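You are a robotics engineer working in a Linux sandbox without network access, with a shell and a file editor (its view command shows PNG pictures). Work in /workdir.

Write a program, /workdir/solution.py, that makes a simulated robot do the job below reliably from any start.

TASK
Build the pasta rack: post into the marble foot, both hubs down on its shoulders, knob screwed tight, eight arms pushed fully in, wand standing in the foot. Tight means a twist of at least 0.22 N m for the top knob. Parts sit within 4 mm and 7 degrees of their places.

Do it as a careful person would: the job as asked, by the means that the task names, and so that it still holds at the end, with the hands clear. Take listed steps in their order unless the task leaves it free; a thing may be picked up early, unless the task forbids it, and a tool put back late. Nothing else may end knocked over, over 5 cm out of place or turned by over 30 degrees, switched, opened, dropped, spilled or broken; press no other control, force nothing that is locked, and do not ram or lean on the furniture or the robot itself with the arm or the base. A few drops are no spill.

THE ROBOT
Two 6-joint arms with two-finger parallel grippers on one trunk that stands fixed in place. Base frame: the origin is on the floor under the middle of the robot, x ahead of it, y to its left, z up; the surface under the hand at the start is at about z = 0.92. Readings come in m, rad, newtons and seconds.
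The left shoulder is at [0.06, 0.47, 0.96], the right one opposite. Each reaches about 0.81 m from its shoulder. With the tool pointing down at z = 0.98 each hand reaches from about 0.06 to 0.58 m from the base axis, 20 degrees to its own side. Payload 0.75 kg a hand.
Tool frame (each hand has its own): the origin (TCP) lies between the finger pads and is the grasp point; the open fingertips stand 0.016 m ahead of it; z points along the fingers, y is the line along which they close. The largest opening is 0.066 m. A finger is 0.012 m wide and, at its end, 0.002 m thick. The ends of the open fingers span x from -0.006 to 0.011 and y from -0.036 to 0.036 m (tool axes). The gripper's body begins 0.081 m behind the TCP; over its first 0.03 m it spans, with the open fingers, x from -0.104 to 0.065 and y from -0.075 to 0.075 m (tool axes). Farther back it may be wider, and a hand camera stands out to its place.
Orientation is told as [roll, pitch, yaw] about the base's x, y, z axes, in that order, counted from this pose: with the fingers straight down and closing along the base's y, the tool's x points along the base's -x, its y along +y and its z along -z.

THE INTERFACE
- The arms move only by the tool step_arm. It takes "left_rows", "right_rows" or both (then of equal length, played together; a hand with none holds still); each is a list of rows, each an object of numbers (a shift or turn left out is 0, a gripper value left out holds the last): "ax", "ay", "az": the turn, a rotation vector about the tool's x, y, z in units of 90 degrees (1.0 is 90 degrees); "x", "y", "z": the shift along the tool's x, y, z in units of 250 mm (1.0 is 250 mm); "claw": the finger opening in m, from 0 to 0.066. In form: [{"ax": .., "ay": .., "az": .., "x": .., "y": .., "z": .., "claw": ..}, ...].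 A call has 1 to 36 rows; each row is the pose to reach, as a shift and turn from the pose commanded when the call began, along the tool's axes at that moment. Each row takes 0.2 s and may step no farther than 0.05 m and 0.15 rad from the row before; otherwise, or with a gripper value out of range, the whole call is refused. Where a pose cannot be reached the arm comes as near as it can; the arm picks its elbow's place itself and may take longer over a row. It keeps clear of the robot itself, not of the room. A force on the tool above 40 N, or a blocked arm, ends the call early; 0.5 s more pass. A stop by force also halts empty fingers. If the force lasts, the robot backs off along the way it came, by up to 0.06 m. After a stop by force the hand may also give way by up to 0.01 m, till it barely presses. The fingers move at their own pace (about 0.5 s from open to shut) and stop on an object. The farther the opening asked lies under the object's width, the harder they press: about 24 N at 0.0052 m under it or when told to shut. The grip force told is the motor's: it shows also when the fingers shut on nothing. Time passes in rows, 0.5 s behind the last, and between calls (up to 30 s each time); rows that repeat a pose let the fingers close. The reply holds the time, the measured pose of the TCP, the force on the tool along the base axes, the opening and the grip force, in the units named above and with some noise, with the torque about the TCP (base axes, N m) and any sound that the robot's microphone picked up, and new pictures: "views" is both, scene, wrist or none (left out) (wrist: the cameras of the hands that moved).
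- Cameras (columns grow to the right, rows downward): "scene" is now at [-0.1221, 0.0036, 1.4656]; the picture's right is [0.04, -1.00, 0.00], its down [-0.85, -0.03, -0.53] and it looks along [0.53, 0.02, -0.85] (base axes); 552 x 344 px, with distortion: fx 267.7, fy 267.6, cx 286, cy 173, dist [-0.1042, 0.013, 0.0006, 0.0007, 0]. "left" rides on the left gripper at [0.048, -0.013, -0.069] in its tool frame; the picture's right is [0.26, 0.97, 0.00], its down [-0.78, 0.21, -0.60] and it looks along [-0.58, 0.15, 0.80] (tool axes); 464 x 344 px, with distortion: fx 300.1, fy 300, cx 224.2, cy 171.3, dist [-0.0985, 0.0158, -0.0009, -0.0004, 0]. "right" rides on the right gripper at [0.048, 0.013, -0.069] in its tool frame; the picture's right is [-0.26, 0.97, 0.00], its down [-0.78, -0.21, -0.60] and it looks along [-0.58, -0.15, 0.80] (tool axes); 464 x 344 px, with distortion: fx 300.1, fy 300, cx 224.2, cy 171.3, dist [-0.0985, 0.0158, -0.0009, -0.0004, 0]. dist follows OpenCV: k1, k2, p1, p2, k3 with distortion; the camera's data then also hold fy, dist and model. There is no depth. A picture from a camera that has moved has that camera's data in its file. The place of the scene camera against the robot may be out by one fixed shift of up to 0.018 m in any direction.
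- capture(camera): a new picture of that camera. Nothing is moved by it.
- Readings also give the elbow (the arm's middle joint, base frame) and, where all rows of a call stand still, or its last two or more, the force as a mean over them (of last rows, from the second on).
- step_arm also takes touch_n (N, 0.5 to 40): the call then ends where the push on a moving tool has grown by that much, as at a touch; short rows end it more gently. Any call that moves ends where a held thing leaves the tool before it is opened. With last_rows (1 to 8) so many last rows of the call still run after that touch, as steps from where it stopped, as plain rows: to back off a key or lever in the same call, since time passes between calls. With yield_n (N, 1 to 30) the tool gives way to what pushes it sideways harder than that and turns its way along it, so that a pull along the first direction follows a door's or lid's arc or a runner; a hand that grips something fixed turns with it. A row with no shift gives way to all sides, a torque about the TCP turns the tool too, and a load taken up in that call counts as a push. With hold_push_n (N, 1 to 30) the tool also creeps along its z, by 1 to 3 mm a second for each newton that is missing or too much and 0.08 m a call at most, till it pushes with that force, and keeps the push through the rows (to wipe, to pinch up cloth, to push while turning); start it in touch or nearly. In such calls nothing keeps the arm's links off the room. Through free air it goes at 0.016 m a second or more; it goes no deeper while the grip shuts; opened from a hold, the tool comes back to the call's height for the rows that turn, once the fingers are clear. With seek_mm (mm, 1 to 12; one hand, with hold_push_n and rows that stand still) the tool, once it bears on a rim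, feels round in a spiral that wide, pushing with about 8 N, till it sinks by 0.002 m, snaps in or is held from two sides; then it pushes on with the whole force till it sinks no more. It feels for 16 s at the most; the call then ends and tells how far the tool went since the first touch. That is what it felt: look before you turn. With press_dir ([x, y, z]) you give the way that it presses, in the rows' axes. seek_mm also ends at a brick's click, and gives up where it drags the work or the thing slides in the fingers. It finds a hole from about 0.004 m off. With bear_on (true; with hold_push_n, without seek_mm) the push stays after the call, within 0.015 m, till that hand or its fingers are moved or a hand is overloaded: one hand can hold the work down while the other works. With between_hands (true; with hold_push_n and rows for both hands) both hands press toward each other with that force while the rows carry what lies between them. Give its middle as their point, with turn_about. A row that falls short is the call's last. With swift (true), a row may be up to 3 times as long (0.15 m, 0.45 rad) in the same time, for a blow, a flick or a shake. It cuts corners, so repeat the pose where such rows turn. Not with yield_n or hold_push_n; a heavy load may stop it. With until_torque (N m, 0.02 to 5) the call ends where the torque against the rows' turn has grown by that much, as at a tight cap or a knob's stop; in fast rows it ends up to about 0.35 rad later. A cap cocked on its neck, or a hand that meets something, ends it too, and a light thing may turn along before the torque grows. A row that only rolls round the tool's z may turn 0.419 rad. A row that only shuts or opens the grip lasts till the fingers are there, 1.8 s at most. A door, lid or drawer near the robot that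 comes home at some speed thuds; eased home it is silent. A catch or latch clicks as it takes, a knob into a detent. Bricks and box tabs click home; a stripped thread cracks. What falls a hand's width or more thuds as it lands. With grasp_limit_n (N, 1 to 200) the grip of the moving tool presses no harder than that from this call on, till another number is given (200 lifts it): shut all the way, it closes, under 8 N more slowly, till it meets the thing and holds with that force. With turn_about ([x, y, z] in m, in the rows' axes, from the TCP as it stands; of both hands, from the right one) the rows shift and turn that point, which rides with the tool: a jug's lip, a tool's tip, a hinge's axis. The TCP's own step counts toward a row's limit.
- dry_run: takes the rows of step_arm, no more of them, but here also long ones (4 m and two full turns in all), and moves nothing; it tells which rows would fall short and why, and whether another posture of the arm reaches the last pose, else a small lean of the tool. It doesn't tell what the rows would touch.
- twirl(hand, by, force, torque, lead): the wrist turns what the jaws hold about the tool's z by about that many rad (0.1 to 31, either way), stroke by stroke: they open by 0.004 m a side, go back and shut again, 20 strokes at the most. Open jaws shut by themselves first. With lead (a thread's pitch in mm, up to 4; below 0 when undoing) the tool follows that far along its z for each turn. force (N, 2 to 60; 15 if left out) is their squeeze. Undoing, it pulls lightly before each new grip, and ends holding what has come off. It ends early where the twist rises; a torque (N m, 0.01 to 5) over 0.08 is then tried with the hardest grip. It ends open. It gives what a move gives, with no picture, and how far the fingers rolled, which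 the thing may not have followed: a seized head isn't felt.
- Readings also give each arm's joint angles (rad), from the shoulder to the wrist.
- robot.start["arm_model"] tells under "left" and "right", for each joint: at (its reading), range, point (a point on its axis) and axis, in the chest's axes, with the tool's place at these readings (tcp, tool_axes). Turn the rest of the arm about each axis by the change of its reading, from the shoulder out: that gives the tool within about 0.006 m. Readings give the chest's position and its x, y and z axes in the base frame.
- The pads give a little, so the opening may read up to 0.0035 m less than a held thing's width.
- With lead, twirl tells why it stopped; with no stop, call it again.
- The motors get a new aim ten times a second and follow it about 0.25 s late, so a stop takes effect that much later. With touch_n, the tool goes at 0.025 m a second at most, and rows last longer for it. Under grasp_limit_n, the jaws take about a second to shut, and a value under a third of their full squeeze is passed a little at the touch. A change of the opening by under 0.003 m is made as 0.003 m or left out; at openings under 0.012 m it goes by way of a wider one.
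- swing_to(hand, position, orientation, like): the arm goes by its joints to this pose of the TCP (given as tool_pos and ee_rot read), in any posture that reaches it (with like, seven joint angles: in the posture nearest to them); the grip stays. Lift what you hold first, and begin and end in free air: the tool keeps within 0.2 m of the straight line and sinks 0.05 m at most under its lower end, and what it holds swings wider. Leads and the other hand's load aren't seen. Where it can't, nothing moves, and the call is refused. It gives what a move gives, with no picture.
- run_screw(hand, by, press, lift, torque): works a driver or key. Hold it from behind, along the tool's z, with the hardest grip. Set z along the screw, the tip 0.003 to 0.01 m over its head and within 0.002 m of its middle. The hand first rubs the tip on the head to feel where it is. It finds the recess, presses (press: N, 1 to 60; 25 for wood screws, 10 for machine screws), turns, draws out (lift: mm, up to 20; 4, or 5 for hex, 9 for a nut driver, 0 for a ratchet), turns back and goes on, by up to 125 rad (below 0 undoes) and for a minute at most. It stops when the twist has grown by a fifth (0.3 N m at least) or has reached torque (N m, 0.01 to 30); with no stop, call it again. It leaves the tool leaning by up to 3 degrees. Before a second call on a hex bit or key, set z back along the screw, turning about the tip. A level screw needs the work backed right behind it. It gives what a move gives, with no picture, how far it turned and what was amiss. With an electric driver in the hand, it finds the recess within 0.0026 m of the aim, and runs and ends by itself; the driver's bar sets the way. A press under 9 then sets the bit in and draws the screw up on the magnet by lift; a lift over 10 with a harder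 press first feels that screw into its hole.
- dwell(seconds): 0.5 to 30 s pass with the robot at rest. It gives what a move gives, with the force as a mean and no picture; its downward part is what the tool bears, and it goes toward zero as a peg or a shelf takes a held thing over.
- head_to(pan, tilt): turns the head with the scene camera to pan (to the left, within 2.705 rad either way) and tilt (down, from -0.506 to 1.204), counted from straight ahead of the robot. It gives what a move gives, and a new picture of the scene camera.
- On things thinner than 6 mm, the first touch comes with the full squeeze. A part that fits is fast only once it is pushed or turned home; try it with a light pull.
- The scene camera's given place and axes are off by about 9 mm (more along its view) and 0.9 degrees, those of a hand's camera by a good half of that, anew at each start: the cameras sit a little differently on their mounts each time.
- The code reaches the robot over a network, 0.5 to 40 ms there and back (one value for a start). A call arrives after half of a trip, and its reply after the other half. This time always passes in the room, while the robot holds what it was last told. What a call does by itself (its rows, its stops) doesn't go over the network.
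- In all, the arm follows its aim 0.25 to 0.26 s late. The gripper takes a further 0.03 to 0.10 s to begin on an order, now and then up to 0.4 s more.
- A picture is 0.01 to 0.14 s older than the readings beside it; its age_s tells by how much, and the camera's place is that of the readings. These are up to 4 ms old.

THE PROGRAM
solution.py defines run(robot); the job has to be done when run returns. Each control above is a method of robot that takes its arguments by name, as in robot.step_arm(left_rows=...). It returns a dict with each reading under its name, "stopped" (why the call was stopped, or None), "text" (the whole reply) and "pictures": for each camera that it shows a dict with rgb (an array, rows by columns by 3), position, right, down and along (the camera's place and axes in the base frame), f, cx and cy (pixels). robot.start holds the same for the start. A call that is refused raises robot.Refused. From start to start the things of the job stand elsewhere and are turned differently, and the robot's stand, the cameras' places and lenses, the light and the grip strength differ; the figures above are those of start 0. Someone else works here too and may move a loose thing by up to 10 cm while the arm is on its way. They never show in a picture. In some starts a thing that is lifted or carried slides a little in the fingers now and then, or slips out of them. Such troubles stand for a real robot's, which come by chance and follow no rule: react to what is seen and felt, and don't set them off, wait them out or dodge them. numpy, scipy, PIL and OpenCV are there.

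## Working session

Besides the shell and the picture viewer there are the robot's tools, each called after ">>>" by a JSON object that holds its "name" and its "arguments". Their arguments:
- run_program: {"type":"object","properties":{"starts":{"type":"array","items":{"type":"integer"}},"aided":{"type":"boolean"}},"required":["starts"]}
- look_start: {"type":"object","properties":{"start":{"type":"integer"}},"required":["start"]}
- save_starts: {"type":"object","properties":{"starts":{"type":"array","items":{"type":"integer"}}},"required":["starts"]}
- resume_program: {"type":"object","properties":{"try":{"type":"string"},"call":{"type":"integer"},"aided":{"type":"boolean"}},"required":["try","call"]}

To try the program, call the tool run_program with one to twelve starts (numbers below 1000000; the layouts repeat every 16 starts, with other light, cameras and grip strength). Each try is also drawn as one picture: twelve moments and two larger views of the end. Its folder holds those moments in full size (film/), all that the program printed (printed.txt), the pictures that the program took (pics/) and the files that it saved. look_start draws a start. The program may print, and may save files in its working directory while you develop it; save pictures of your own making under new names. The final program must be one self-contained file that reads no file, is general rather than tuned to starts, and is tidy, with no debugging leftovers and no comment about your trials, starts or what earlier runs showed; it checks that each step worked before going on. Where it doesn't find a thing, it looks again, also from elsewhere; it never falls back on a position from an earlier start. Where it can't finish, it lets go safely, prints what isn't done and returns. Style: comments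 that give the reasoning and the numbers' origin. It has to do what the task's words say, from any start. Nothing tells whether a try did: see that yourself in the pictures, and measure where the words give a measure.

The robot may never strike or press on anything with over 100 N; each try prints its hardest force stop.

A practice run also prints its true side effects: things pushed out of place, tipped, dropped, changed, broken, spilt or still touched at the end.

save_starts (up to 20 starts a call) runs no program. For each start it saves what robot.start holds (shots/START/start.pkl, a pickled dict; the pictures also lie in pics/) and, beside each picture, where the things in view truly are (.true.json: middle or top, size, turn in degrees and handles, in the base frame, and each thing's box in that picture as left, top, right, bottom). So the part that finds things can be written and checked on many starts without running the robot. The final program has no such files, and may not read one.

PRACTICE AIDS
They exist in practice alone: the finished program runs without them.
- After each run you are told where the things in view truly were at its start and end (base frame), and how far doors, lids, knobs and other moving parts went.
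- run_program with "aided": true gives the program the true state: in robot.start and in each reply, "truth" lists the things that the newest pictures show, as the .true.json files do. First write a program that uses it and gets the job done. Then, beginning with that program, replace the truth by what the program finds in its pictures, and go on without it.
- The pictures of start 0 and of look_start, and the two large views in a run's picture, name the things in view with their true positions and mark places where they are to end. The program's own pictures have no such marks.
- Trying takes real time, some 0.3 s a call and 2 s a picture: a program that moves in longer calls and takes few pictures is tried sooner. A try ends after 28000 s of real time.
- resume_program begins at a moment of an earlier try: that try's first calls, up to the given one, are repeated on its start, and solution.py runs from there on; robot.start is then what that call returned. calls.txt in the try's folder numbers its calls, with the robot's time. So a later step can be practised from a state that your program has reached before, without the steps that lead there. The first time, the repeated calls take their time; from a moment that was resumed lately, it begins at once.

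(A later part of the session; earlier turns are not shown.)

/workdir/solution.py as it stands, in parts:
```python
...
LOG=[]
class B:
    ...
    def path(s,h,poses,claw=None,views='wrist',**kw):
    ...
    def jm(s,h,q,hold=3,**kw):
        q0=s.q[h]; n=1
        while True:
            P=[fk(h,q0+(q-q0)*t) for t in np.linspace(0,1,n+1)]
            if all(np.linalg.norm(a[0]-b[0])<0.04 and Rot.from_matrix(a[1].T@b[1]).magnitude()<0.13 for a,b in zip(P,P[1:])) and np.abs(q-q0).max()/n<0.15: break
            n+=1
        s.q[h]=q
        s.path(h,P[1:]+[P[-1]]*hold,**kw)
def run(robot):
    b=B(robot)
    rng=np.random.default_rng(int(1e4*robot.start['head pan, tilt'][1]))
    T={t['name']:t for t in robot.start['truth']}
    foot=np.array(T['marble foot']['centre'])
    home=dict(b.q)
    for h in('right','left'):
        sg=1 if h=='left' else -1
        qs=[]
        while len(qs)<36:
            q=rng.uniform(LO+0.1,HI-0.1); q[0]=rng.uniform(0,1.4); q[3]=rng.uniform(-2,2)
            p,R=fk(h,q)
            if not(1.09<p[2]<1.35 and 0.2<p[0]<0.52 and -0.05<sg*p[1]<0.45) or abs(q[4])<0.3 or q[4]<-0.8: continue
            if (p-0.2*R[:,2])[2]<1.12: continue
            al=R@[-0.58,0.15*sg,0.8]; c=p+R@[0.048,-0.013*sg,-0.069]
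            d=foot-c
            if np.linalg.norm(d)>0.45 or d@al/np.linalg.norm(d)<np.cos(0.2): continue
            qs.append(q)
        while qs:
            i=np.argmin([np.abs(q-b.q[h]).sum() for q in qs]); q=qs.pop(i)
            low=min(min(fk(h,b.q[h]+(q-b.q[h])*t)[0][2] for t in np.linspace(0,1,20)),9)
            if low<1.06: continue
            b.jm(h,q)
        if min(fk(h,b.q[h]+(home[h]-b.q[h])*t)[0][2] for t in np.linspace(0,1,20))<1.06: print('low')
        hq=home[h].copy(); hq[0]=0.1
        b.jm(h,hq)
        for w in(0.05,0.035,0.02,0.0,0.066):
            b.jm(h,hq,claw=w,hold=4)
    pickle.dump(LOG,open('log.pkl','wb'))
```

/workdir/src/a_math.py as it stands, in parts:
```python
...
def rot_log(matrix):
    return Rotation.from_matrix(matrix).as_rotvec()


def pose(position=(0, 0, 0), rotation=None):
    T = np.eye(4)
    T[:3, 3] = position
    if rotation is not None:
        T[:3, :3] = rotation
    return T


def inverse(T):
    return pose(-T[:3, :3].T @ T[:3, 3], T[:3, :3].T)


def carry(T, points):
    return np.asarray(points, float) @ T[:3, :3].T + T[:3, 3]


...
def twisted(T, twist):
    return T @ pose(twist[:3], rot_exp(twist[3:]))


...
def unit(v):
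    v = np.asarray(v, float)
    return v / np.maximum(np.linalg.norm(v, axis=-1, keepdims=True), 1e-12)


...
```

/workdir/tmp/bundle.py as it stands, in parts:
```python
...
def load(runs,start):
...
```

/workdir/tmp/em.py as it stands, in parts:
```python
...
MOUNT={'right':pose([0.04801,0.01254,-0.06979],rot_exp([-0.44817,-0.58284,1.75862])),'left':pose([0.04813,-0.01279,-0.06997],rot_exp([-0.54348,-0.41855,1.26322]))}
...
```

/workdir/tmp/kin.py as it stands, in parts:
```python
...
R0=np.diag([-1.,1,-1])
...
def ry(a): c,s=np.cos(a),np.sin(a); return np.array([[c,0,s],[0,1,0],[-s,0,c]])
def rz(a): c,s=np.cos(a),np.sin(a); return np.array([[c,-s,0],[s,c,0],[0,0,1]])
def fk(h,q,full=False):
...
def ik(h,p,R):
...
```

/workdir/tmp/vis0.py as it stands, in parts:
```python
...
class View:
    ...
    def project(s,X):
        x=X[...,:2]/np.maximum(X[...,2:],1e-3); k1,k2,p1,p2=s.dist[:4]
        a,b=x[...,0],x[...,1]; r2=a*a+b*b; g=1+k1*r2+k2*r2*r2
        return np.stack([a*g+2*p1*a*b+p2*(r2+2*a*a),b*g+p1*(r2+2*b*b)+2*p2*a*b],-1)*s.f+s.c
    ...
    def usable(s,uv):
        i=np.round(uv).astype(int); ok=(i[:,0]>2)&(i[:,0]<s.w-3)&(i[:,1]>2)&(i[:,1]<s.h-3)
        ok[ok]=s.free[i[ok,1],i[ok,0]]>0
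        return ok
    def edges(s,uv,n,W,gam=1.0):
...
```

```bash
cd /workdir; python3 - <<'E'
s=open('solution.py').read()
s=s[:s.index('def run(robot)')]+'''
def rpy(R): return [float(a) for a in Rot.from_matrix(R@R0).as_euler('xyz')]
def q7(q): return [float(a) for a in np.insert(q,2,0)]
def run(robot):
    np.set_printoptions(suppress=True,linewidth=170)
    b=B(robot); h='right'
    def swing(q):
        p,R=fk(h,q); t=b.r['clock']
        b.r=robot.swing_to(hand=h,position=[float(a) for a in p],orientation=rpy(R),like=q7(q)); b.cmd[h]=(p,R); b.q[h]=q
        print('swing',b.r['clock']-t,np.round(np.array(b.r[h+'_joint angles'])[J]-q,3),b.r['stopped'],[k for k in b.r if k not in robot.start])
    q0=np.array([0.7,-0.1,1.5,0.8,0.8,1.0])
    swing(q0); print(b.r['text'][-500:])
    for i in range(3):
        b.r=robot.dwell(seconds=3); print(np.round(np.array(b.r[h+'_joint angles'])[J]-q0,3),b.r[h+'_tool_pos'],b.r[h+'_wrist_force'],b.r[h+'_moment'])
    r=robot.dry_run(right_rows=[{'z':0.1},{'z':1.5}]); print(r)
    import io,contextlib
    for k in list(range(1,9))+list(range(7,-9,-1))+list(range(-7,1)):
        with contextlib.redirect_stdout(io.StringIO()): b.jm(h,q0+0.004*k,hold=0,views='none')
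        print(4*k,np.round((np.array(b.r[h+'_joint angles'])[J]-q0)*1000),b.r[h+'_wrist_force'],b.r[h+'_moment'],b.r['clock'])
    # decaying dither
    for qq in(q0+0.1,q0-0.1,np.array([0.9,0.4,0.9,-0.8,0.8,1.0]),np.array([0.8,0.3,1.0,-0.7,0.9,1.1])):
        b.jm(h,qq,hold=0,views='none')
        amp=np.array([.01,.03,.02,.01,.01,.01])
        b.path(h,[fk(h,qq+amp*a) for a in(1,-.85,.7,-.6,.5,-.4,.3,-.2,.1,0)],views='none')
    swing(np.array([0.7,-0.1,1.5,-0.8,-0.8,-1.0]))
    swing(np.array([0.7,-0.1,1.5,-0.8,0.8,-1.0]))
    swing(np.array([0.7,-0.1,1.5,-0.8,0.8,2.9]))
    b.jm(h,np.array([0.7,-0.1,1.5,0.3,-0.8,2.0]),views='none')
    b.jm(h,np.array([0.7,-0.1,1.5,1.3,0.8,2.0]),views='none')
    b.jm(h,np.array([0.7,-0.1,1.5,0.3,0.15,2.0]),views='none')
    b.jm(h,np.array([0.7,-0.1,1.5,1.3,0.15,1.0]),views='none')
    # look at the right hand with the left camera
    qr=ik('right',np.array([0.35,-0.03,1.2]),rz(1.4)@ry(np.pi/2-0.2))[0]; swing(qr)
    for roll in(0,1.57):
        q=qr.copy(); q[5]+=roll if q[5]<1 else -roll; h='right'; swing(q)
        h='left'
        for yaw,tg,pit,d in((-0.9,[0.33,-0.12,1.21],60,0.3),(-0.2,[0.33,-0.12,1.21],55,0.28)):
            R=rz(yaw)@ry(np.pi-np.radians(pit)); al=R@[-0.58,0.15,0.8]; p=np.array(tg)-al*d-R@[0.048,-0.013,-0.069]
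            s=ik('left',p,R)
            if s: swing(s[0]); b.r=robot.capture(camera='left'); LOG.append(dict(r=b.r))
        LOG.append(dict(r=robot.capture(camera='scene')))
    print(b.r.keys())
    pickle.dump(LOG,open('log.pkl','wb'))
'''
open('solution.py','w').write(s)
E
```

```text
(no output)
```

>>> {"name": "run_program", "arguments": {"starts": [0]}}

```text
start 0: the program crashed; ended at 47 s after 43 calls; force stops 0; side effects: none; picture: runs/005_start0/film.png
truly, at the start (base frame, m): marble foot middle [0.381, 0.0, 0.937], turned 16.0 degrees; rack post middle [0.311, 0.324, 0.933], turned 93.0 degrees; pale hub middle [0.433, 0.272, 0.935], turned 66.0 degrees; dark hub middle [0.415, 0.155, 0.935], turned -67.0 degrees; rack arm middle [0.354, -0.142, 0.941], turned 12.0 degrees; rack arm middle [0.36, -0.175, 0.941], turned 12.0 degrees; rack arm middle [0.367, -0.207, 0.941], turned 12.0 degrees; rack arm middle [0.373, -0.239, 0.941], turned 12.0 degrees; rack arm middle [0.38, -0.272, 0.941], turned 12.0 degrees; rack arm middle [0.387, -0.304, 0.941], turned 12.0 degrees; rack arm middle [0.393, -0.336, 0.941], turned 12.0 degrees; rack arm middle [0.4, -0.369, 0.941], turned 12.0 degrees; red wand middle [0.399, -0.402, 0.941], turned -78.0 degrees; top knob middle [0.378, 0.397, 0.939], turned 126.0 degrees; notched rest middle [0.38, -0.273, 0.93], turned -78.0 degrees; water jug middle [0.62, -0.32, 1.0], turned -90.0 degrees
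truly, at the end (base frame, m): marble foot middle [0.381, 0.0, 0.937], turned 16.0 degrees; rack post middle [0.311, 0.324, 0.933], turned 93.0 degrees; pale hub middle [0.433, 0.272, 0.935], turned 66.0 degrees; dark hub middle [0.415, 0.155, 0.935], turned -67.0 degrees; rack arm middle [0.354, -0.142, 0.941], turned 12.0 degrees; rack arm middle [0.36, -0.175, 0.941], turned 12.0 degrees; rack arm middle [0.367, -0.207, 0.941], turned 12.0 degrees; rack arm middle [0.373, -0.239, 0.941], turned 12.0 degrees; rack arm middle [0.38, -0.272, 0.941], turned 12.0 degrees; rack arm middle [0.387, -0.304, 0.941], turned 12.0 degrees; rack arm middle [0.393, -0.336, 0.941], turned 12.0 degrees; rack arm middle [0.4, -0.369, 0.941], turned 12.0 degrees; red wand middle [0.399, -0.402, 0.941], turned -78.0 degrees; top knob middle [0.378, 0.397, 0.939], turned 126.0 degrees; strawberry middle [0.58, -0.03, 0.949], turned -178.0 degrees; orange half middle [0.6, -0.11, 0.951], turned -168.0 degrees
03, 0.13, 0.15] 27.4
-20 [-19.  13.  -3. -16.  -9. -21.] [0.4, 0.5, -4.3] [-0.1, 0.21, 0.18] 28.1
-24 [-23.   7.  -4. -18. -16. -30.] [1.0, 0.9, -4.3] [-0.09, 0.16, 0.17] 28.8
-28 [-28.   6. -11. -20. -18. -31.] [0.9, 0.2, -4.7] [-0.07, 0.15, 0.18] 29.5
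-32 [-32.   1. -18. -30. -23. -33.] [2.3, 1.2, -2.4] [-0.18, 0.11, 0.18] 30.3
-28 [-32.  -1. -20. -30. -25. -31.] [1.5, 0.3, -2.7] [0.07, -0.03, -0.05] 31.0
-24 [-28.  -1. -20. -22. -25. -33.] [6.9, 3.2, 3.8] [-0.04, 0.03, 0.09] 31.9
-20 [-23.  -1. -18. -23. -25. -26.] [5.8, 3.8, 4.8] [0.02, -0.13, -0.07] 32.6
-16 [-19.  -1. -16. -22. -15. -14.] [2.2, 1.2, 1.0] [0.19, -0.1, -0.14] 33.4
-12 [-14.  -1. -16. -22.  -9.  -9.] [3.6, 2.6, 4.5] [0.04, -0.03, -0.03] 34.1
-8 [-12.  -1. -13. -16.  -8.  -7.] [2.7, 1.7, 3.7] [0.08, -0.18, -0.2] 34.8
-4 [-7. -1. -3. -8. -6. -7.] [1.2, 2.0, 4.4] [0.02, -0.18, -0.16] 35.5
0 [-2. -1. -1. -4.  1. -3.] [1.0, 1.0, 4.2] [0.05, -0.04, -0.03] 36.3
right [ 0.307 -0.04   1.15 ] err [2.8 0.  0.3] [-0.03 -0.85 -0.2 ] None [-0.001  0.    -0.001 -0.005 -0.008 -0.009] []
right [ 0.307 -0.04   1.15 ] err [  1.7   0.9 -12.9] [-1.37  0.82 -0.07] None [-0.001  0.017  0.009 -0.006  0.002  0.001] []
right [ 0.39  -0.144  1.338] err [  7.6   7.2 -22.2] [-1.81  2.89  0.43] None [ 0.     0.029  0.012 -0.004  0.017  0.011] []
right [ 0.39  -0.144  1.338] err [  7.7   3.9 -14.7] [-1.26  1.65  0.02] None [-0.003  0.022  0.007 -0.     0.009  0.001] []
right [ 0.527 -0.047  1.234] err [  0.8   0.2 -10.7] [-0.6   1.31 -0.02] None [-0.003  0.001  0.018  0.011  0.003 -0.002] []
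Traceback (most recent call last):
  File "solution.py", line 54, in run
    b.path(h,[fk(h,qq+amp*a) for a in(1,-.85,.7,-.6,.5,-.4,.3,-.2,.1,0)],views='none')
    ~~~~~~^^^^^^^^^^^^^^^^^^^^^^^^^^^^^^^^^^^^^^^^^^^^^^^^^^^^^^^^^^^^^^^^^^^^^^^^^^^^
  File "solution.py", line 18, in path
    s.r=s.robot.step_arm(**{h+'_rows':rows},views=views if i+36>=len(poses) else 'none',**kw)
        ~~~~~~~~~~~~~~~~^^^^^^^^^^^^^^^^^^^^^^^^^^^^^^^^^^^^^^^^^^^^^^^^^^^^^^^^^^^^^^^^^^^^^
Refused: row 2 steps farther than a row can; nothing moved
```

```bash
cd /workdir; head -46 runs/005_start0/printed.txt | cut -c1-330
```

```text
swing 1.9 [ 0.003  0.034 -0.001 -0.009  0.008  0.002] None []
, -0.002, 1.901, 0.002]
left_elbow: [0.0172, 0.4701, 1.2629]
right_tool_pos: [0.3656, -0.0762, 1.223]
right_ee_rot: [1.131, 0.285, -0.401]
right_wrist_force: [8.0, 7.8, 5.8]
right_moment: [-0.22, 0.05, 0.17]
right_gripper_width: 0.0659
right_finger_force: 0.0
right_joint angles: [0.703, -0.066, 0.0, 1.499, 0.791, 0.808, 1.002]
right_elbow: [0.09, -0.444, 1.263]
chest position: [-0.0001, 0.0001, 0.9601]
chest axes: [[1.0, 0.0, 0.0], [0.0, 1.0, 0.0], [0.0, 0.0, 1.0]]
head pan, tilt: [0.042, 1.014]
[ 0.002  0.032  0.001 -0.008  0.006  0.002] [0.3657, -0.0771, 1.2231] [6.6, 5.2, 3.6] [-0.25, 0.06, 0.16]
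[ 0.002  0.032  0.003 -0.008  0.005  0.002] [0.3656, -0.0775, 1.2232] [5.9, 4.8, 3.0] [-0.17, 0.11, 0.13]
[ 0.002  0.03   0.004 -0.008  0.005  0.002] [0.3658, -0.0777, 1.2236] [4.3, 3.3, 2.8] [-0.17, 0.0, 0.1]
{'stopped': None, 'text': 'right hand would fall short: row 2 (row 2: the arm is stretched; short by 0.107 m and 0.0 rad; no clear posture reaches the last pose from here)', 'right hand would fall short': 'row 2 (row 2: the arm is stretched; short by 0.107 m and 0.0 rad; no clear posture reaches the last pose from here)', 'pictu
4 [ 2. 30.  6. -4.  3.  2.] [7.3, 4.3, 5.0] [-0.2, 0.06, 0.2] 13.3
8 [ 5. 28.  8.  5.  8.  9.] [3.6, 3.1, 1.9] [0.14, -0.09, -0.17] 14.0
12 [10. 28. 22. 13.  8.  4.] [5.6, 3.7, 3.3] [-0.06, 0.09, 0.11] 14.8
16 [14. 28. 22. 13. 10. 14.] [2.8, 1.3, 2.0] [0.13, -0.09, -0.16] 15.5
20 [19. 28. 24. 12. 17. 21.] [0.8, 0.8, 1.2] [0.1, -0.05, -0.08] 16.3
24 [21. 30. 24. 15. 22. 25.] [2.3, 2.3, 4.4] [0.05, -0.16, -0.19] 17.0
28 [26. 30. 29. 24. 24. 26.] [1.0, 1.8, 3.4] [0.1, -0.2, -0.19] 17.7
32 [31. 34. 32. 26. 29. 35.] [-1.6, -0.7, 1.4] [0.13, -0.12, -0.15] 18.4
28 [31. 34. 32. 26. 31. 33.] [-1.7, -1.4, 0.4] [-0.06, 0.05, 0.07] 19.2
24 [28. 34. 32. 15. 31. 30.] [-4.6, -3.3, -3.3] [0.0, 0.09, 0.1] 19.9
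20 [21. 34. 32. 19. 27. 23.] [-2.8, -1.6, -2.6] [-0.17, 0.08, 0.19] 20.6
16 [19. 34. 31. 13. 20. 14.] [0.3, -0.9, -2.3] [-0.12, 0.12, 0.19] 21.3
12 [14. 34. 25. 10. 20. 18.] [-3.0, -1.4, -4.9] [0.05, 0.07, 0.03] 22.1
8 [ 9. 34. 20.  6. 15.  9.] [2.1, 1.7, -0.6] [-0.2, 0.12, 0.18] 22.9
4 [ 7. 34. 20.  1. 12.  9.] [0.0, -0.2, -4.5] [-0.1, 0.2, 0.21] 23.6
0 [ 2. 34. 18.  1.  8.  0.] [0.6, 0.2, -4.8] [-0.12, 0.17, 0.19] 24.4
-4 [-2. 28. 11. -4.  5. -5.] [1.2, 0.9, -4.1] [-0.09, 0.22, 0.24] 25.2
-8 [-9. 27.  8. -4.  3. -9.] [0.2, 0.9, -4.3] [-0.1, 0.19, 0.19] 25.9
-12 [-12.  23.   1.  -9.   1.  -9.] [1.5, 0.3, -3.1] [-0.06, 0.2, 0.18] 26.6
-16 [-16.  16.   1. -13.  -8. -21.] [0.1, 0.5, -4.4] [-0.03, 0.13, 0.15] 27.4
-20 [-19.  13.  -3. -16.  -9. -21.] [0.4, 0.5, -4.3] [-0.1, 0.21, 0.18] 28.1
-24 [-23.   7.  -4. -18. -16. -30.] [1.0, 0.9, -4.3] [-0.09, 0.16, 0.17] 28.8
-28 [-28.   6. -11. -20. -18. -31.] [0.9, 0.2, -4.7] [-0.07, 0.15, 0.18] 29.5
-32 [-32.   1. -18. -30. -23. -33.] [2.3, 1.2, -2.4] [-0.18, 0.11, 0.18] 30.3
-28 [-32.  -1. -20. -30. -25. -31.] [1.5, 0.3, -2.7] [0.07, -0.03, -0.05] 31.0
-24 [-28.  -1. -20. -22. -25. -33.] [6.9, 3.2, 3.8] [-0.04, 0.03, 0.09] 31.9
-20 [-23.  -1. -18. -23. -25. -26.] [5.8, 3.8, 4.8] [0.02, -0.13, -0.07] 32.6
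-16 [-19.  -1. -16. -22. -15. -14.] [2.2, 1.2, 1.0] [0.19, -0.1, -0.14] 33.4
```

```bash
cd /workdir; python3 - <<'E'
s=open('solution.py').read()
a=s.index("    q0=np.array([0.7"); b=s.index("    swing(np.array([0.7,-0.1,1.5,-0.8,-0.8")
s=s[:a]+'''    import io,contextlib
    def quiet(P,**kw):
        with contextlib.redirect_stdout(io.StringIO()): b.path(h,P,views='none',**kw)
        pm,Rm=pose(b.r,h); return np.r_[(pm-P[-1][0])*1000,np.degrees(Rot.from_matrix(Rm@P[-1][1].T).as_rotvec())]
    q0=np.array([0.8,0.1,1.3,0.8,0.9,1.0]); swing(q0); p0,R=fk(h,q0)
    for nm,d in(('down',[0,0,-1]),('x',[1,0,0]),('-y',[0,-1,0])):
      d=np.array(d)
      for n,hold,kw in((3,0,{}),(12,0,{}),(12,4,{}),(3,0,dict(touch_n=30))):
        E=[]
        for rep in range(6):
            quiet([(p0-0.03*d,R)])
            t=b.r['clock']
            E.append(quiet([(p0-0.03*d*(1-(i+1)/n),R) for i in range(n)]+[(p0,R)]*hold,**kw))
        print(nm,n,hold,kw,'mean',np.round(np.mean(E,0),2),'sd',np.round(np.std(E,0),2),round(b.r['clock']-t,1))
    print('still rows')
    for i in range(6): print(np.round(quiet([(p0,R)]*(1 if i<3 else 10)),2),b.r[h+'_joint angles'])
    print('dwell')
    for i in range(3):
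        b.r=robot.dwell(seconds=0.5); print(b.r[h+'_tool_pos'],b.r[h+'_ee_rot'])
    for i in range(3):
        b.r=robot.capture(camera=h); print(b.r.get(h+'_tool_pos'),b.r['pictures'][h]['position'])
    print('creep 0.5mm')
    for i in range(1,12):
        pp=p0+[0,-0.0005*i,0]; print(np.round(quiet([(pp,R)]),2))
'''+s[b:]
s=s.replace("    print(b.r.keys())\n","")
open('solution.py','w').write(s)
E
```

```text
(no output)
```

>>> {"name": "run_program", "arguments": {"starts": [0], "aided": true}}

```text
start 0: the program crashed; ended at 275 s after 180 calls; force stops 0; side effects: none; picture: runs/006_start0/film.png
truly, at the start (base frame, m): marble foot middle [0.381, 0.0, 0.937], turned 16.0 degrees; rack post middle [0.311, 0.324, 0.933], turned 93.0 degrees; pale hub middle [0.433, 0.272, 0.935], turned 66.0 degrees; dark hub middle [0.415, 0.155, 0.935], turned -67.0 degrees; rack arm middle [0.354, -0.142, 0.941], turned 12.0 degrees; rack arm middle [0.36, -0.175, 0.941], turned 12.0 degrees; rack arm middle [0.367, -0.207, 0.941], turned 12.0 degrees; rack arm middle [0.373, -0.239, 0.941], turned 12.0 degrees; rack arm middle [0.38, -0.272, 0.941], turned 12.0 degrees; rack arm middle [0.387, -0.304, 0.941], turned 12.0 degrees; rack arm middle [0.393, -0.336, 0.941], turned 12.0 degrees; rack arm middle [0.4, -0.369, 0.941], turned 12.0 degrees; red wand middle [0.399, -0.402, 0.941], turned -78.0 degrees; top knob middle [0.378, 0.397, 0.939], turned 126.0 degrees; notched rest middle [0.38, -0.273, 0.93], turned -78.0 degrees; water jug middle [0.62, -0.32, 1.0], turned -90.0 degrees
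truly, at the end (base frame, m): marble foot middle [0.381, 0.0, 0.937], turned 16.0 degrees; rack post middle [0.311, 0.324, 0.933], turned 93.0 degrees; dark hub middle [0.415, 0.155, 0.935], turned -67.0 degrees; rack arm middle [0.354, -0.142, 0.941], turned 12.0 degrees; rack arm middle [0.36, -0.175, 0.941], turned 12.0 degrees; rack arm middle [0.367, -0.207, 0.941], turned 12.0 degrees; rack arm middle [0.373, -0.239, 0.941], turned 12.0 degrees; rack arm middle [0.38, -0.272, 0.941], turned 12.0 degrees; rack arm middle [0.387, -0.304, 0.941], turned 12.0 degrees; rack arm middle [0.393, -0.336, 0.941], turned 12.0 degrees; rack arm middle [0.4, -0.369, 0.941], turned 12.0 degrees; red wand middle [0.399, -0.402, 0.941], turned -78.0 degrees; top knob middle [0.378, 0.397, 0.939], turned 126.0 degrees; strawberry middle [0.58, -0.03, 0.949], turned -178.0 degrees; orange half middle [0.6, -0.11, 0.951], turned -168.0 degrees; pasta dough middle [0.6, 0.05, 0.952], turned -90.0 degrees
truly, parts that move: kitchen scale tare button slides from 0 (shut) to 2 (open) mm: -0 at the start, -0 to -0 on the way, -0 at the end
.004]
[  6.05   6.51 -21.25  -1.83   1.44  -0.18] [0.803, 0.136, 0.0, 1.302, 0.792, 0.899, 1.004]
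[  5.85   6.11 -21.15  -1.83   1.44  -0.18] [0.801, 0.136, 0.0, 1.304, 0.792, 0.899, 1.004]
[  5.65   5.91 -20.85  -1.83   1.44  -0.07] [0.801, 0.134, 0.0, 1.306, 0.792, 0.899, 1.004]
dwell
[0.3514, -0.0089, 1.1965] [1.063, 0.313, -0.258]
[0.3513, -0.009, 1.1966] [1.063, 0.313, -0.258]
[0.3512, -0.0091, 1.1968] [1.063, 0.313, -0.258]
None [ 0.3063 -0.0538  1.2543]
None [ 0.3063 -0.0538  1.2543]
None [ 0.3063 -0.0538  1.2543]
creep 0.5mm
[  5.45   6.01 -20.35  -1.83   1.44  -0.07]
[  5.35   6.51 -20.35  -1.83   1.44  -0.07]
[  5.55   7.01 -20.35  -1.83   1.44  -0.07]
[  5.95   7.11 -20.25  -1.72   1.41  -0.16]
[  5.85   7.51 -20.25  -1.72   1.41  -0.16]
[  5.85   7.51 -20.75  -1.74   1.35  -0.05]
[  6.15   7.71 -20.85  -1.74   1.35  -0.11]
[  6.55   7.91 -20.75  -1.74   1.35  -0.11]
[  6.35   8.21 -20.85  -1.74   1.35  -0.11]
[  6.25   8.61 -20.95  -1.84   1.38  -0.07]
[  5.85   7.71 -20.95  -1.74   1.35  -0.11]
swing 2.5999999999999943 [ 0.003  0.034 -0.001  0.004  0.008  0.002] None []
swing 2.5 [ 0.002  0.03   0.003  0.001 -0.004  0.   ] None []
swing 3.5999999999999943 [0.002 0.028 0.004 0.002 0.001 0.001] None []
right [ 0.423 -0.22   1.474] err [ 11.9  10.1 -14.9] [-1.38  1.7   0.13] None [ 0.     0.027  0.006 -0.002  0.004  0.   ] []
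right [ 0.329 -0.063  1.301] err [  7.    5.6 -15.9] [-1.51  1.05 -0.1 ] None [ 0.     0.025  0.006 -0.005  0.001 -0.005] []
right [ 0.455 -0.125  1.321] err [  5.8   7.2 -16.8] [-0.83  1.76  0.42] None [ 0.     0.025  0.008  0.053  0.004 -0.043] []
right [ 0.44  -0.112  1.341] err [  7.6   6.1 -15.9] [-1.11  1.28 -0.23] None [ 0.002  0.025  0.008  0.002 -0.003 -0.003] []
swing 3.099999999999966 [-0.003  0.002 -0.002 -0.01  -0.003  0.004] None []
swing 0.7000000000000455 [-0.002  0.004 -0.002 -0.01  -0.003  0.002] None []
swing 2.5 [-0.006 -0.     0.003  0.013  0.003 -0.008] None []
Traceback (most recent call last):
  File "solution.py", line 75, in run
    q=qr.copy(); q[5]+=roll if q[5]<1 else -roll; h='right'; swing(q)
                                                             ~~~~~^^^
  File "solution.py", line 38, in swing
    p,R=fk(h,q); t=b.r['clock']
                   ~~~^^^^^^^^^
KeyError: 'clock'
```

```bash
cd /workdir; cat runs/006_start0/printed.txt | cut -c1-200; ls runs/006_start0/pics/*.png
```

```text
swing 1.8 [ 0.003  0.001  0.    -0.013  0.006  0.002] None []
down 3 0 {} mean [  4.18   4.49 -15.15  -1.62   0.98  -0.05] sd [0.54 0.18 0.94 0.08 0.07 0.06] 1.1
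down 12 0 {} mean [  4.53   4.43 -16.35  -1.68   1.06  -0.08] sd [0.21 0.07 0.56 0.04 0.05 0.04] 2.9
down 12 4 {} mean [  4.7    4.44 -15.91  -1.66   1.04  -0.11] sd [0.33 0.23 0.43 0.02 0.01 0.04] 3.7
down 3 0 {'touch_n': 30} mean [  5.01   4.64 -16.63  -1.74   1.08  -0.07] sd [0.18 0.11 0.72 0.04 0.05 0.05] 1.8
x 3 0 {} mean [-0.32  0.03 -9.58 -1.11  0.48 -0.28] sd [0.18 0.18 0.27 0.   0.   0.03] 1.2
x 12 0 {} mean [-0.22  0.59 -9.6  -1.09  0.5  -0.29] sd [0.37 0.25 0.22 0.03 0.04 0.03] 2.9
x 12 4 {} mean [-0.22  0.39 -8.88 -1.03  0.46 -0.29] sd [0.24 0.3  0.41 0.04 0.01 0.05] 3.7
x 3 0 {'touch_n': 30} mean [-0.49  0.13 -9.25 -1.08  0.5  -0.3 ] sd [0.36 0.3  0.47 0.02 0.04 0.03] 1.7
-y 3 0 {} mean [  6.86   7.76 -20.71  -1.78   1.27  -0.19] sd [0.34 0.22 0.27 0.05 0.04 0.1 ] 1.1
-y 12 0 {} mean [  6.95   7.71 -21.08  -1.86   1.31  -0.07] sd [0.26 0.15 0.35 0.01 0.03 0.  ] 2.9
-y 12 4 {} mean [  6.81   7.21 -21.38  -1.84   1.4   -0.08] sd [0.38 0.1  0.35 0.01 0.03 0.02] 3.8
-y 3 0 {'touch_n': 30} mean [  6.55   7.81 -20.91  -1.8    1.31  -0.1 ] sd [0.35 0.3  0.2  0.04 0.01 0.03] 1.8
still rows
[  6.65   7.31 -21.15  -1.83   1.44  -0.07] [0.803, 0.138, 0.0, 1.3, 0.792, 0.899, 1.004]
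[  6.55   7.21 -21.25  -1.83   1.44  -0.07] [0.803, 0.138, 0.0, 1.3, 0.792, 0.899, 1.004]
[  6.45   7.01 -21.25  -1.83   1.44  -0.07] [0.803, 0.138, 0.0, 1.3, 0.792, 0.899, 1.004]
[  6.05   6.51 -21.25  -1.83   1.44  -0.18] [0.803, 0.136, 0.0, 1.302, 0.792, 0.899, 1.004]
[  5.85   6.11 -21.15  -1.83   1.44  -0.18] [0.801, 0.136, 0.0, 1.304, 0.792, 0.899, 1.004]
[  5.65   5.91 -20.85  -1.83   1.44  -0.07] [0.801, 0.134, 0.0, 1.306, 0.792, 0.899, 1.004]
dwell
[0.3514, -0.0089, 1.1965] [1.063, 0.313, -0.258]
[0.3513, -0.009, 1.1966] [1.063, 0.313, -0.258]
[0.3512, -0.0091, 1.1968] [1.063, 0.313, -0.258]
None [ 0.3063 -0.0538  1.2543]
None [ 0.3063 -0.0538  1.2543]
None [ 0.3063 -0.0538  1.2543]
creep 0.5mm
[  5.45   6.01 -20.35  -1.83   1.44  -0.07]
[  5.35   6.51 -20.35  -1.83   1.44  -0.07]
[  5.55   7.01 -20.35  -1.83   1.44  -0.07]
[  5.95   7.11 -20.25  -1.72   1.41  -0.16]
[  5.85   7.51 -20.25  -1.72   1.41  -0.16]
[  5.85   7.51 -20.75  -1.74   1.35  -0.05]
[  6.15   7.71 -20.85  -1.74   1.35  -0.11]
[  6.55   7.91 -20.75  -1.74   1.35  -0.11]
[  6.35   8.21 -20.85  -1.74   1.35  -0.11]
[  6.25   8.61 -20.95  -1.84   1.38  -0.07]
[  5.85   7.71 -20.95  -1.74   1.35  -0.11]
swing 2.5999999999999943 [ 0.003  0.034 -0.001  0.004  0.008  0.002] None []
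swing 2.5 [ 0.002  0.03   0.003  0.001 -0.004  0.   ] None []
swing 3.5999999999999943 [0.002 0.028 0.004 0.002 0.001 0.001] None []
right [ 0.423 -0.22   1.474] err [ 11.9  10.1 -14.9] [-1.38  1.7   0.13] None [ 0.     0.027  0.006 -0.002  0.004  0.   ] []
right [ 0.329 -0.063  1.301] err [  7.    5.6 -15.9] [-1.51  1.05 -0.1 ] None [ 0.     0.025  0.006 -0.005  0.001 -0.005] []
right [ 0.455 -0.125  1.321] err [  5.8   7.2 -16.8] [-0.83  1.76  0.42] None [ 0.     0.025  0.008  0.053  0.004 -0.043] []
right [ 0.44  -0.112  1.341] err [  7.6   6.1 -15.9] [-1.11  1.28 -0.23] None [ 0.002  0.025  0.008  0.002 -0.003 -0.003] []
swing 3.099999999999966 [-0.003  0.002 -0.002 -0.01  -0.003  0.004] None []
swing 0.7000000000000455 [-0.002  0.004 -0.002 -0.01  -0.003  0.002] None []
swing 2.5 [-0.006 -0.     0.003  0.013  0.003 -0.008] None []
Traceback (most recent call last):
  File "solution.py", line 75, in run
    q=qr.copy(); q[5]+=roll if q[5]<1 else -roll; h='right'; swing(q)
                                                             ~~~~~^^^
  File "solution.py", line 38, in swing
    p,R=fk(h,q); t=b.r['clock']
                   ~~~^^^^^^^^^
KeyError: 'clock'
runs/006_start0/pics/000_left.png
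runs/006_start0/pics/000_right.png
runs/006_start0/pics/000_scene.png
runs/006_start0/pics/184_right.png
runs/006_start0/pics/185_right.png
runs/006_start0/pics/186_right.png
runs/006_start0/pics/211_left.png
runs/006_start0/pics/212_scene.png
```

```bash
cd /workdir; python3 - <<'E'
import cv2,numpy as np
a=cv2.imread('runs/006_start0/pics/211_left.png'); b=cv2.imread('runs/006_start0/pics/212_scene.png')
g=lambda im:(255*(im/255.)**0.6).astype(np.uint8)
cv2.imwrite('tmp/s1.png',cv2.resize(np.hstack([g(a),g(b)[:,100:500]]),None,fx=1.8,fy=1.8,interpolation=cv2.INTER_CUBIC))
E
```

```text
(no output)
```

View /workdir/tmp/s1.png

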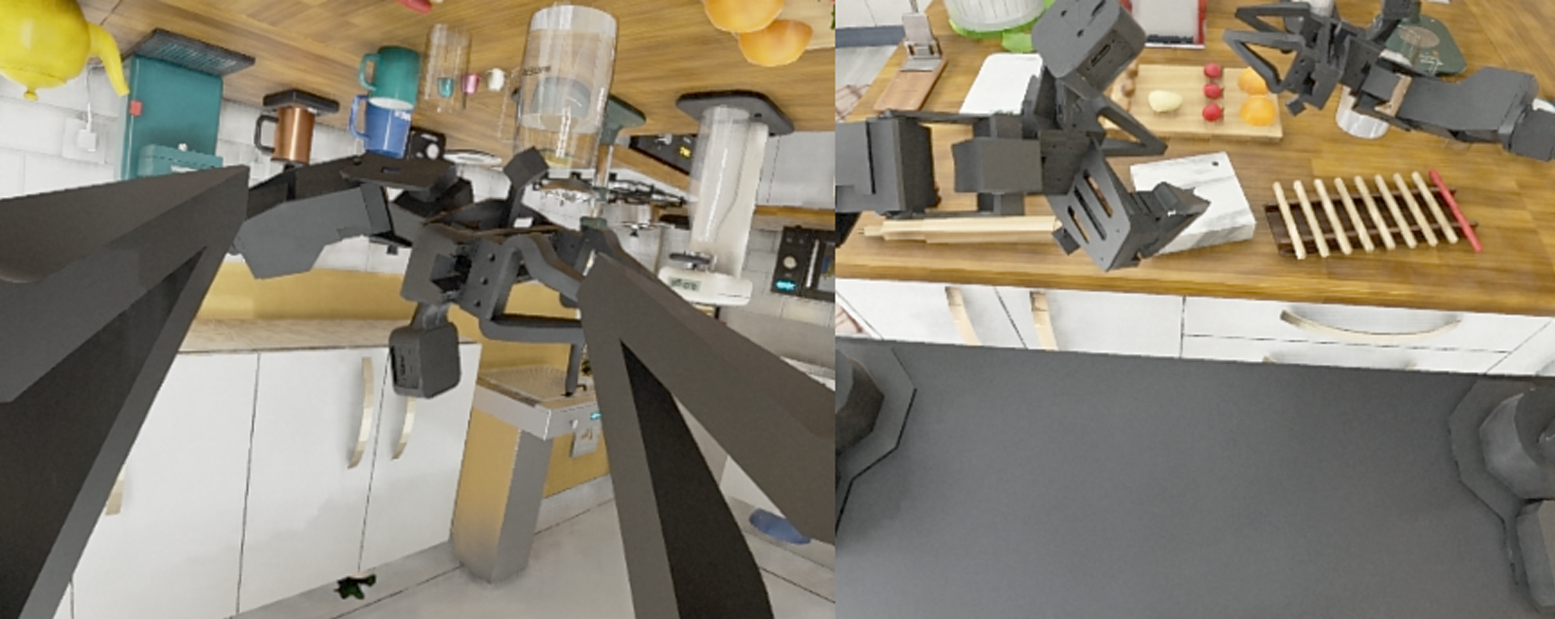

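```bash
cd /workdir/tmp; cat > fing.py <<'E'
from em import *
L=pickle.load(open('/workdir/runs/004_start0/log.pkl','rb'))
M0={'right':twisted(MOUNT['right'],np.r_[.0008,.0005,.0004,np.array([0,0,.09])*DEG]),'left':twisted(MOUNT['left'],np.r_[-.0019,.0004,-.0041,np.array([.25,-.7,-.27])*DEG])}
VV=[]
for h in('right','left'):
    Lh=[l for l in L if l['h']==h]
    for l in Lh[-6:-2]+Lh[3:12:3]: v=View(l['r']['pictures'][h]); v.hand=h; v.w_=l['r'][h+'_gripper_width']; VV.append(v)
# outer edge x,y at z=15 and z=-20 ; tip y,z ; lower edge x,y at z=15 and z=-35
g0=np.array([9.5,0.8,19,12, -0.3,15, 0,-0.3,-16,-0.3])
def pts(g,w):
    g=g*MM; P=[];T=[]
    for s in(1,-1):
        for a,b,n in(((g[0],g[1],.015),(g[2],g[3],-.02),14),((.009,g[4],g[5]),(.0005,g[4],g[5]),5),((g[6],g[7],.015),(g[8],g[9],-.035),14)):
            a=np.array(a);b=np.array(b); a[1]=s*(a[1]+w/2); b[1]=s*(b[1]+w/2); t=(np.arange(n)+.5)/n
            P.append(a+t[:,None]*(b-a)); T.append(np.tile(unit(b-a),(n,1)))
    return np.vstack(P),np.vstack(T)
x=np.r_[g0,np.zeros(12)]
def cam(x,h): return twisted(M0[h],x[10:16]*[MM,MM,MM,DEG,DEG,DEG] if h=='right' else x[16:]*[MM,MM,MM,DEG,DEG,DEG])
for W in(25,18,12,8,6,4,3,2,2):
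    obs=[]
    for v in VV:
        P,T=pts(x[:10],v.w_); Ci=inverse(cam(x,v.hand)); uv=v.project(carry(Ci,P)); t=unit(v.project(carry(Ci,P+1e-4*T))-uv); n=np.c_[t[:,1],-t[:,0]]
        off,g=v.edges(uv,n,W); ok=v.usable(uv)&(g>12)
        if v.w_<0.03: ok&=np.tile(np.r_[np.arange(14)<8,[0]*19],2).astype(bool)|((np.arange(66)>=33)==(v.hand=='right'))
        obs.append((uv+off[:,None]*n,n,ok))
    def res(x):
        r=[((v.project(carry(inverse(cam(x,v.hand)),pts(x[:10],v.w_)[0]))-p)*n).sum(1)[ok] for v,(p,n,ok) in zip(VV,obs)]
        pr=[]
        for h,y in(('right',x[10:16]),('left',x[16:])):
            D=cam(x,h)@inverse(M0[h]); rv=rot_log(D[:3,:3]); pr+=[D[:3,3]/MM/0.2,rv/DEG/[.05,.05,.5]]
        return np.r_[np.concatenate(r),(x[:10]-g0)/10,np.concatenate(pr)]
    s=least_squares(res,x,loss='soft_l1',f_scale=0.3 if W<7 else 2); x=s.x
print(np.round(x,2),np.median(np.abs(s.fun)),np.mean(np.abs(s.fun)<1))
ims=[]
for v in VV[:4]+VV[7:11]:
    im=(255*(v.raw[...,::-1]/255.)**0.6).astype(np.uint8).copy(); P,T=pts(x[:10],v.w_); Ci=inverse(cam(x,v.hand))
    for u in v.project(carry(Ci,P)): cv2.circle(im,tuple(map(int,np.round(u))),1,(0,255,0),-1)
    for s in(1,-1):
        for H in([(10.5,-1,16),(10.5,2,16),(-1,-1,16),(-1,2,16),(25,-1,-45),(25,21,-45),(-21,-1,-55),(-10,21,-55)],[(25,-1,-43),(25,34,-43),(32,-1,-52),(32,34,-52),(25,-1,-70),(25,34,-70),(0,-1,-70),(0,34,-70)]):
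            Q=np.array(H)*MM; Q[:,1]=s*(Q[:,1]+v.w_/2); Q=np.vstack([np.linspace(a,b,9) for a in Q for b in Q]); X=carry(Ci,Q); X=X[X[:,2]>0.005]; X=X[np.abs(X[:,:2]).max(1)<1.5*X[:,2]]
            if len(X): cv2.polylines(im,[cv2.convexHull(v.project(X).astype(np.int32))],True,(255,0,255))
    ims.append(im)
cv2.imwrite('s1.png',np.vstack([np.hstack(ims[:4]),np.hstack(ims[4:])]))
E
python3 fing.py
```

```text
[ 8.740e+00  2.100e+00  1.591e+01  1.703e+01 -9.000e-02  1.534e+01
 -1.090e+00 -1.800e-01 -1.911e+01  4.850e+00 -1.000e-01 -0.000e+00
 -2.500e-01 -1.000e-02  6.000e-02 -1.200e-01  2.700e-01  5.000e-02
  2.400e-01 -0.000e+00  1.000e-02  2.000e-02] 0.08436822421388379 0.9897377423033067
```

View /workdir/tmp/s1.png

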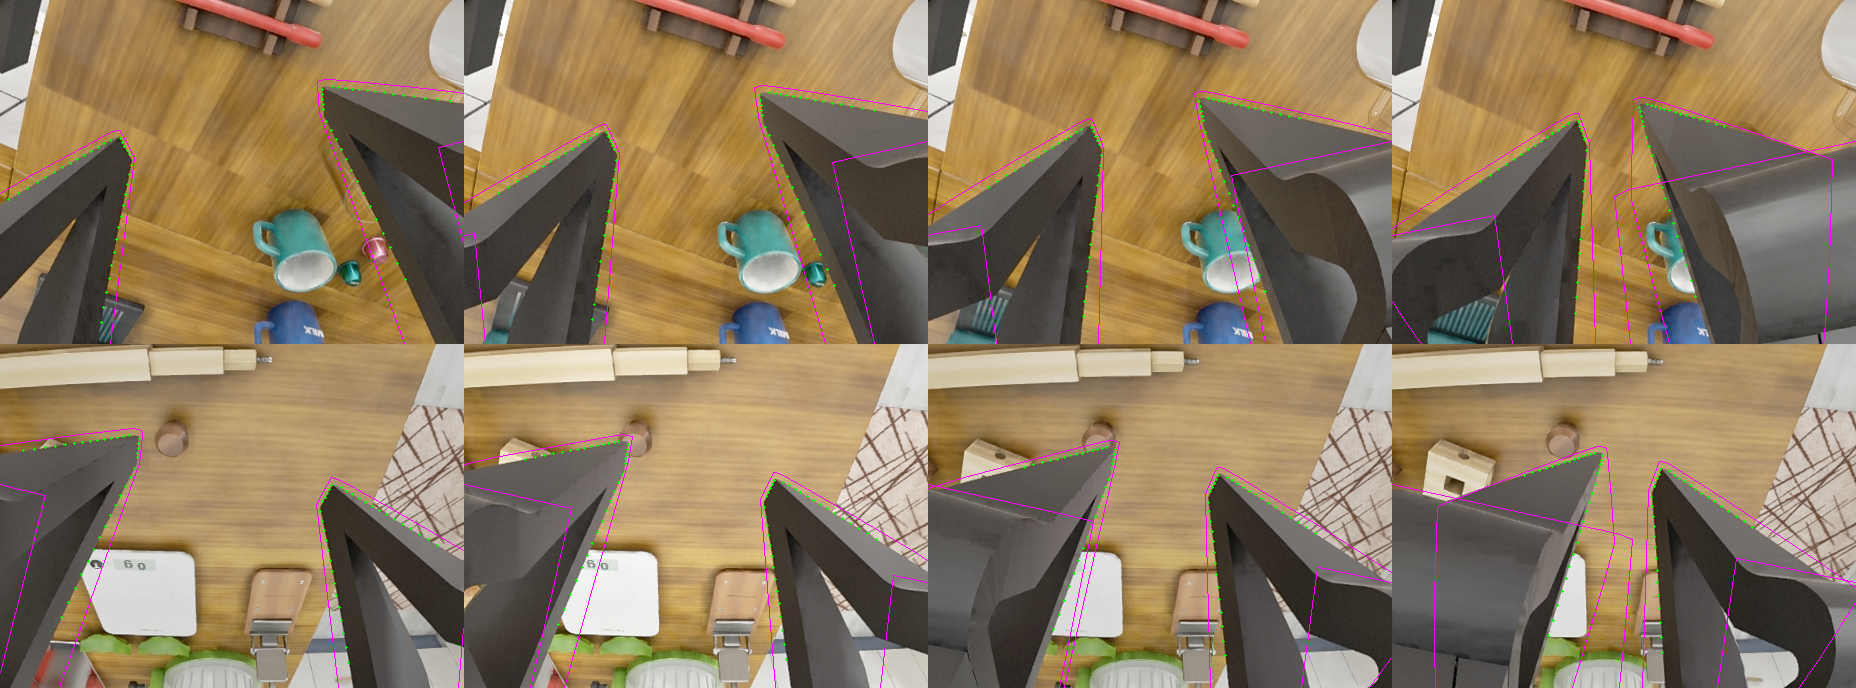

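```bash
cd /workdir/tmp; python3 - <<'E'
from em import *
np.set_printoptions(suppress=True,linewidth=170)
L=pickle.load(open('/workdir/runs/004_start0/log.pkl','rb'))
for h in('right','left'):
    A=[];B=[];C=[]
    for l in L:
        if l['h']!=h: continue
        r=l['r']; F=pose(*fk(h,np.array(r[h+'_joint angles'])[JI])); T=pose(*tpose(r,h)); K=View(r['pictures'][h]).told@inverse(MOUNT[h])
        d=lambda a,b:np.r_[(b[:3,3]-a[:3,3])*1000,rot_log(b[:3,:3]@a[:3,:3].T)*1000]
        A.append(d(F,T));B.append(d(F,K));C.append(d(T,K))
    a,b,c=[np.var(x,0) for x in(A,B,C)]
    print(h,'joints',np.sqrt(np.abs(a+b-c)/2).round(2),'tool',np.sqrt(np.abs(a+c-b)/2).round(2),'cam',np.sqrt(np.abs(b+c-a)/2).round(2))
    print(np.round(C[-12:],1)); print(np.mean(A,0).round(2),np.mean(C,0).round(2))
E
```

```text
right joints [0.28 0.22 0.33 0.96 1.26 1.01] tool [0.09 0.07 0.09 0.85 0.4  0.87] cam [0.23 0.18 0.15 0.42 0.14 0.45]
[[-0.4 -0.3  0.1 -1.   0.5  0.4]
 [-0.1  0.   0.1 -0.9  1.  -0.3]
 [-0.  -0.1  0.  -0.6  0.9 -0.8]
 [-0.2 -0.4 -0.1 -1.7  0.9  0.2]
 [-0.3 -0.1 -0.3 -1.   0.3 -0. ]
 [-0.3 -0.3 -0.4 -2.   0.1 -0. ]
 [-0.2 -0.3 -0.   0.2  0.7 -0.3]
 [-0.2 -0.3 -0.1 -0.7  1.3 -0.2]
 [-0.1 -0.4 -0.1 -0.8  0.8 -0.2]
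 [-0.1 -0.2  0.2 -1.1  1.2  1. ]
 [-0.1 -0.2  0.2 -1.2  0.5  0.9]
 [-0.1 -0.2  0.2  0.9  0.5  0.9]]
[ 0.03  0.02 -0.07 -0.23  0.32 -0.52] [-0.22 -0.13 -0.05 -1.07  0.74  0.12]
left joints [0.19 0.17 0.31 0.96 1.02 0.63] tool [0.11 0.12 0.19 0.47 0.66 0.69] cam [0.17 0.25 0.12 0.15 0.04 0.4 ]
[[ 0.4  0.3  0.  -0.8 -0.8  0. ]
 [ 0.8  0.3  0.1 -0.8  0.3 -2.2]
 [ 0.4  0.4  0.4 -0.9 -1.2  0. ]
 [ 0.1  0.1  0.4 -0.9  1.1 -0.2]
 [ 0.2  0.1 -0.  -1.  -0.3  2.4]
 [ 0.2  0.5 -0.3 -1.1  0.6 -0. ]
 [ 0.5  0.9 -0.4 -1.  -0.7 -1.6]
 [ 0.5  1.3 -0.3 -0.5 -0.4 -0.6]
 [ 0.2  0.7 -0.2 -0.3  1.  -0.7]
 [ 0.2  0.7 -0.2 -1.1 -0.5 -0.6]
 [ 0.4  0.9 -0.4  0.6  0.2 -0.3]
 [ 0.5  0.8 -0.2 -1.   0.8 -1.3]]
[ 0.   -0.06 -0.02 -0.2   0.21  0.41] [ 0.35  0.48 -0.04 -0.85  0.04 -0.17]
```

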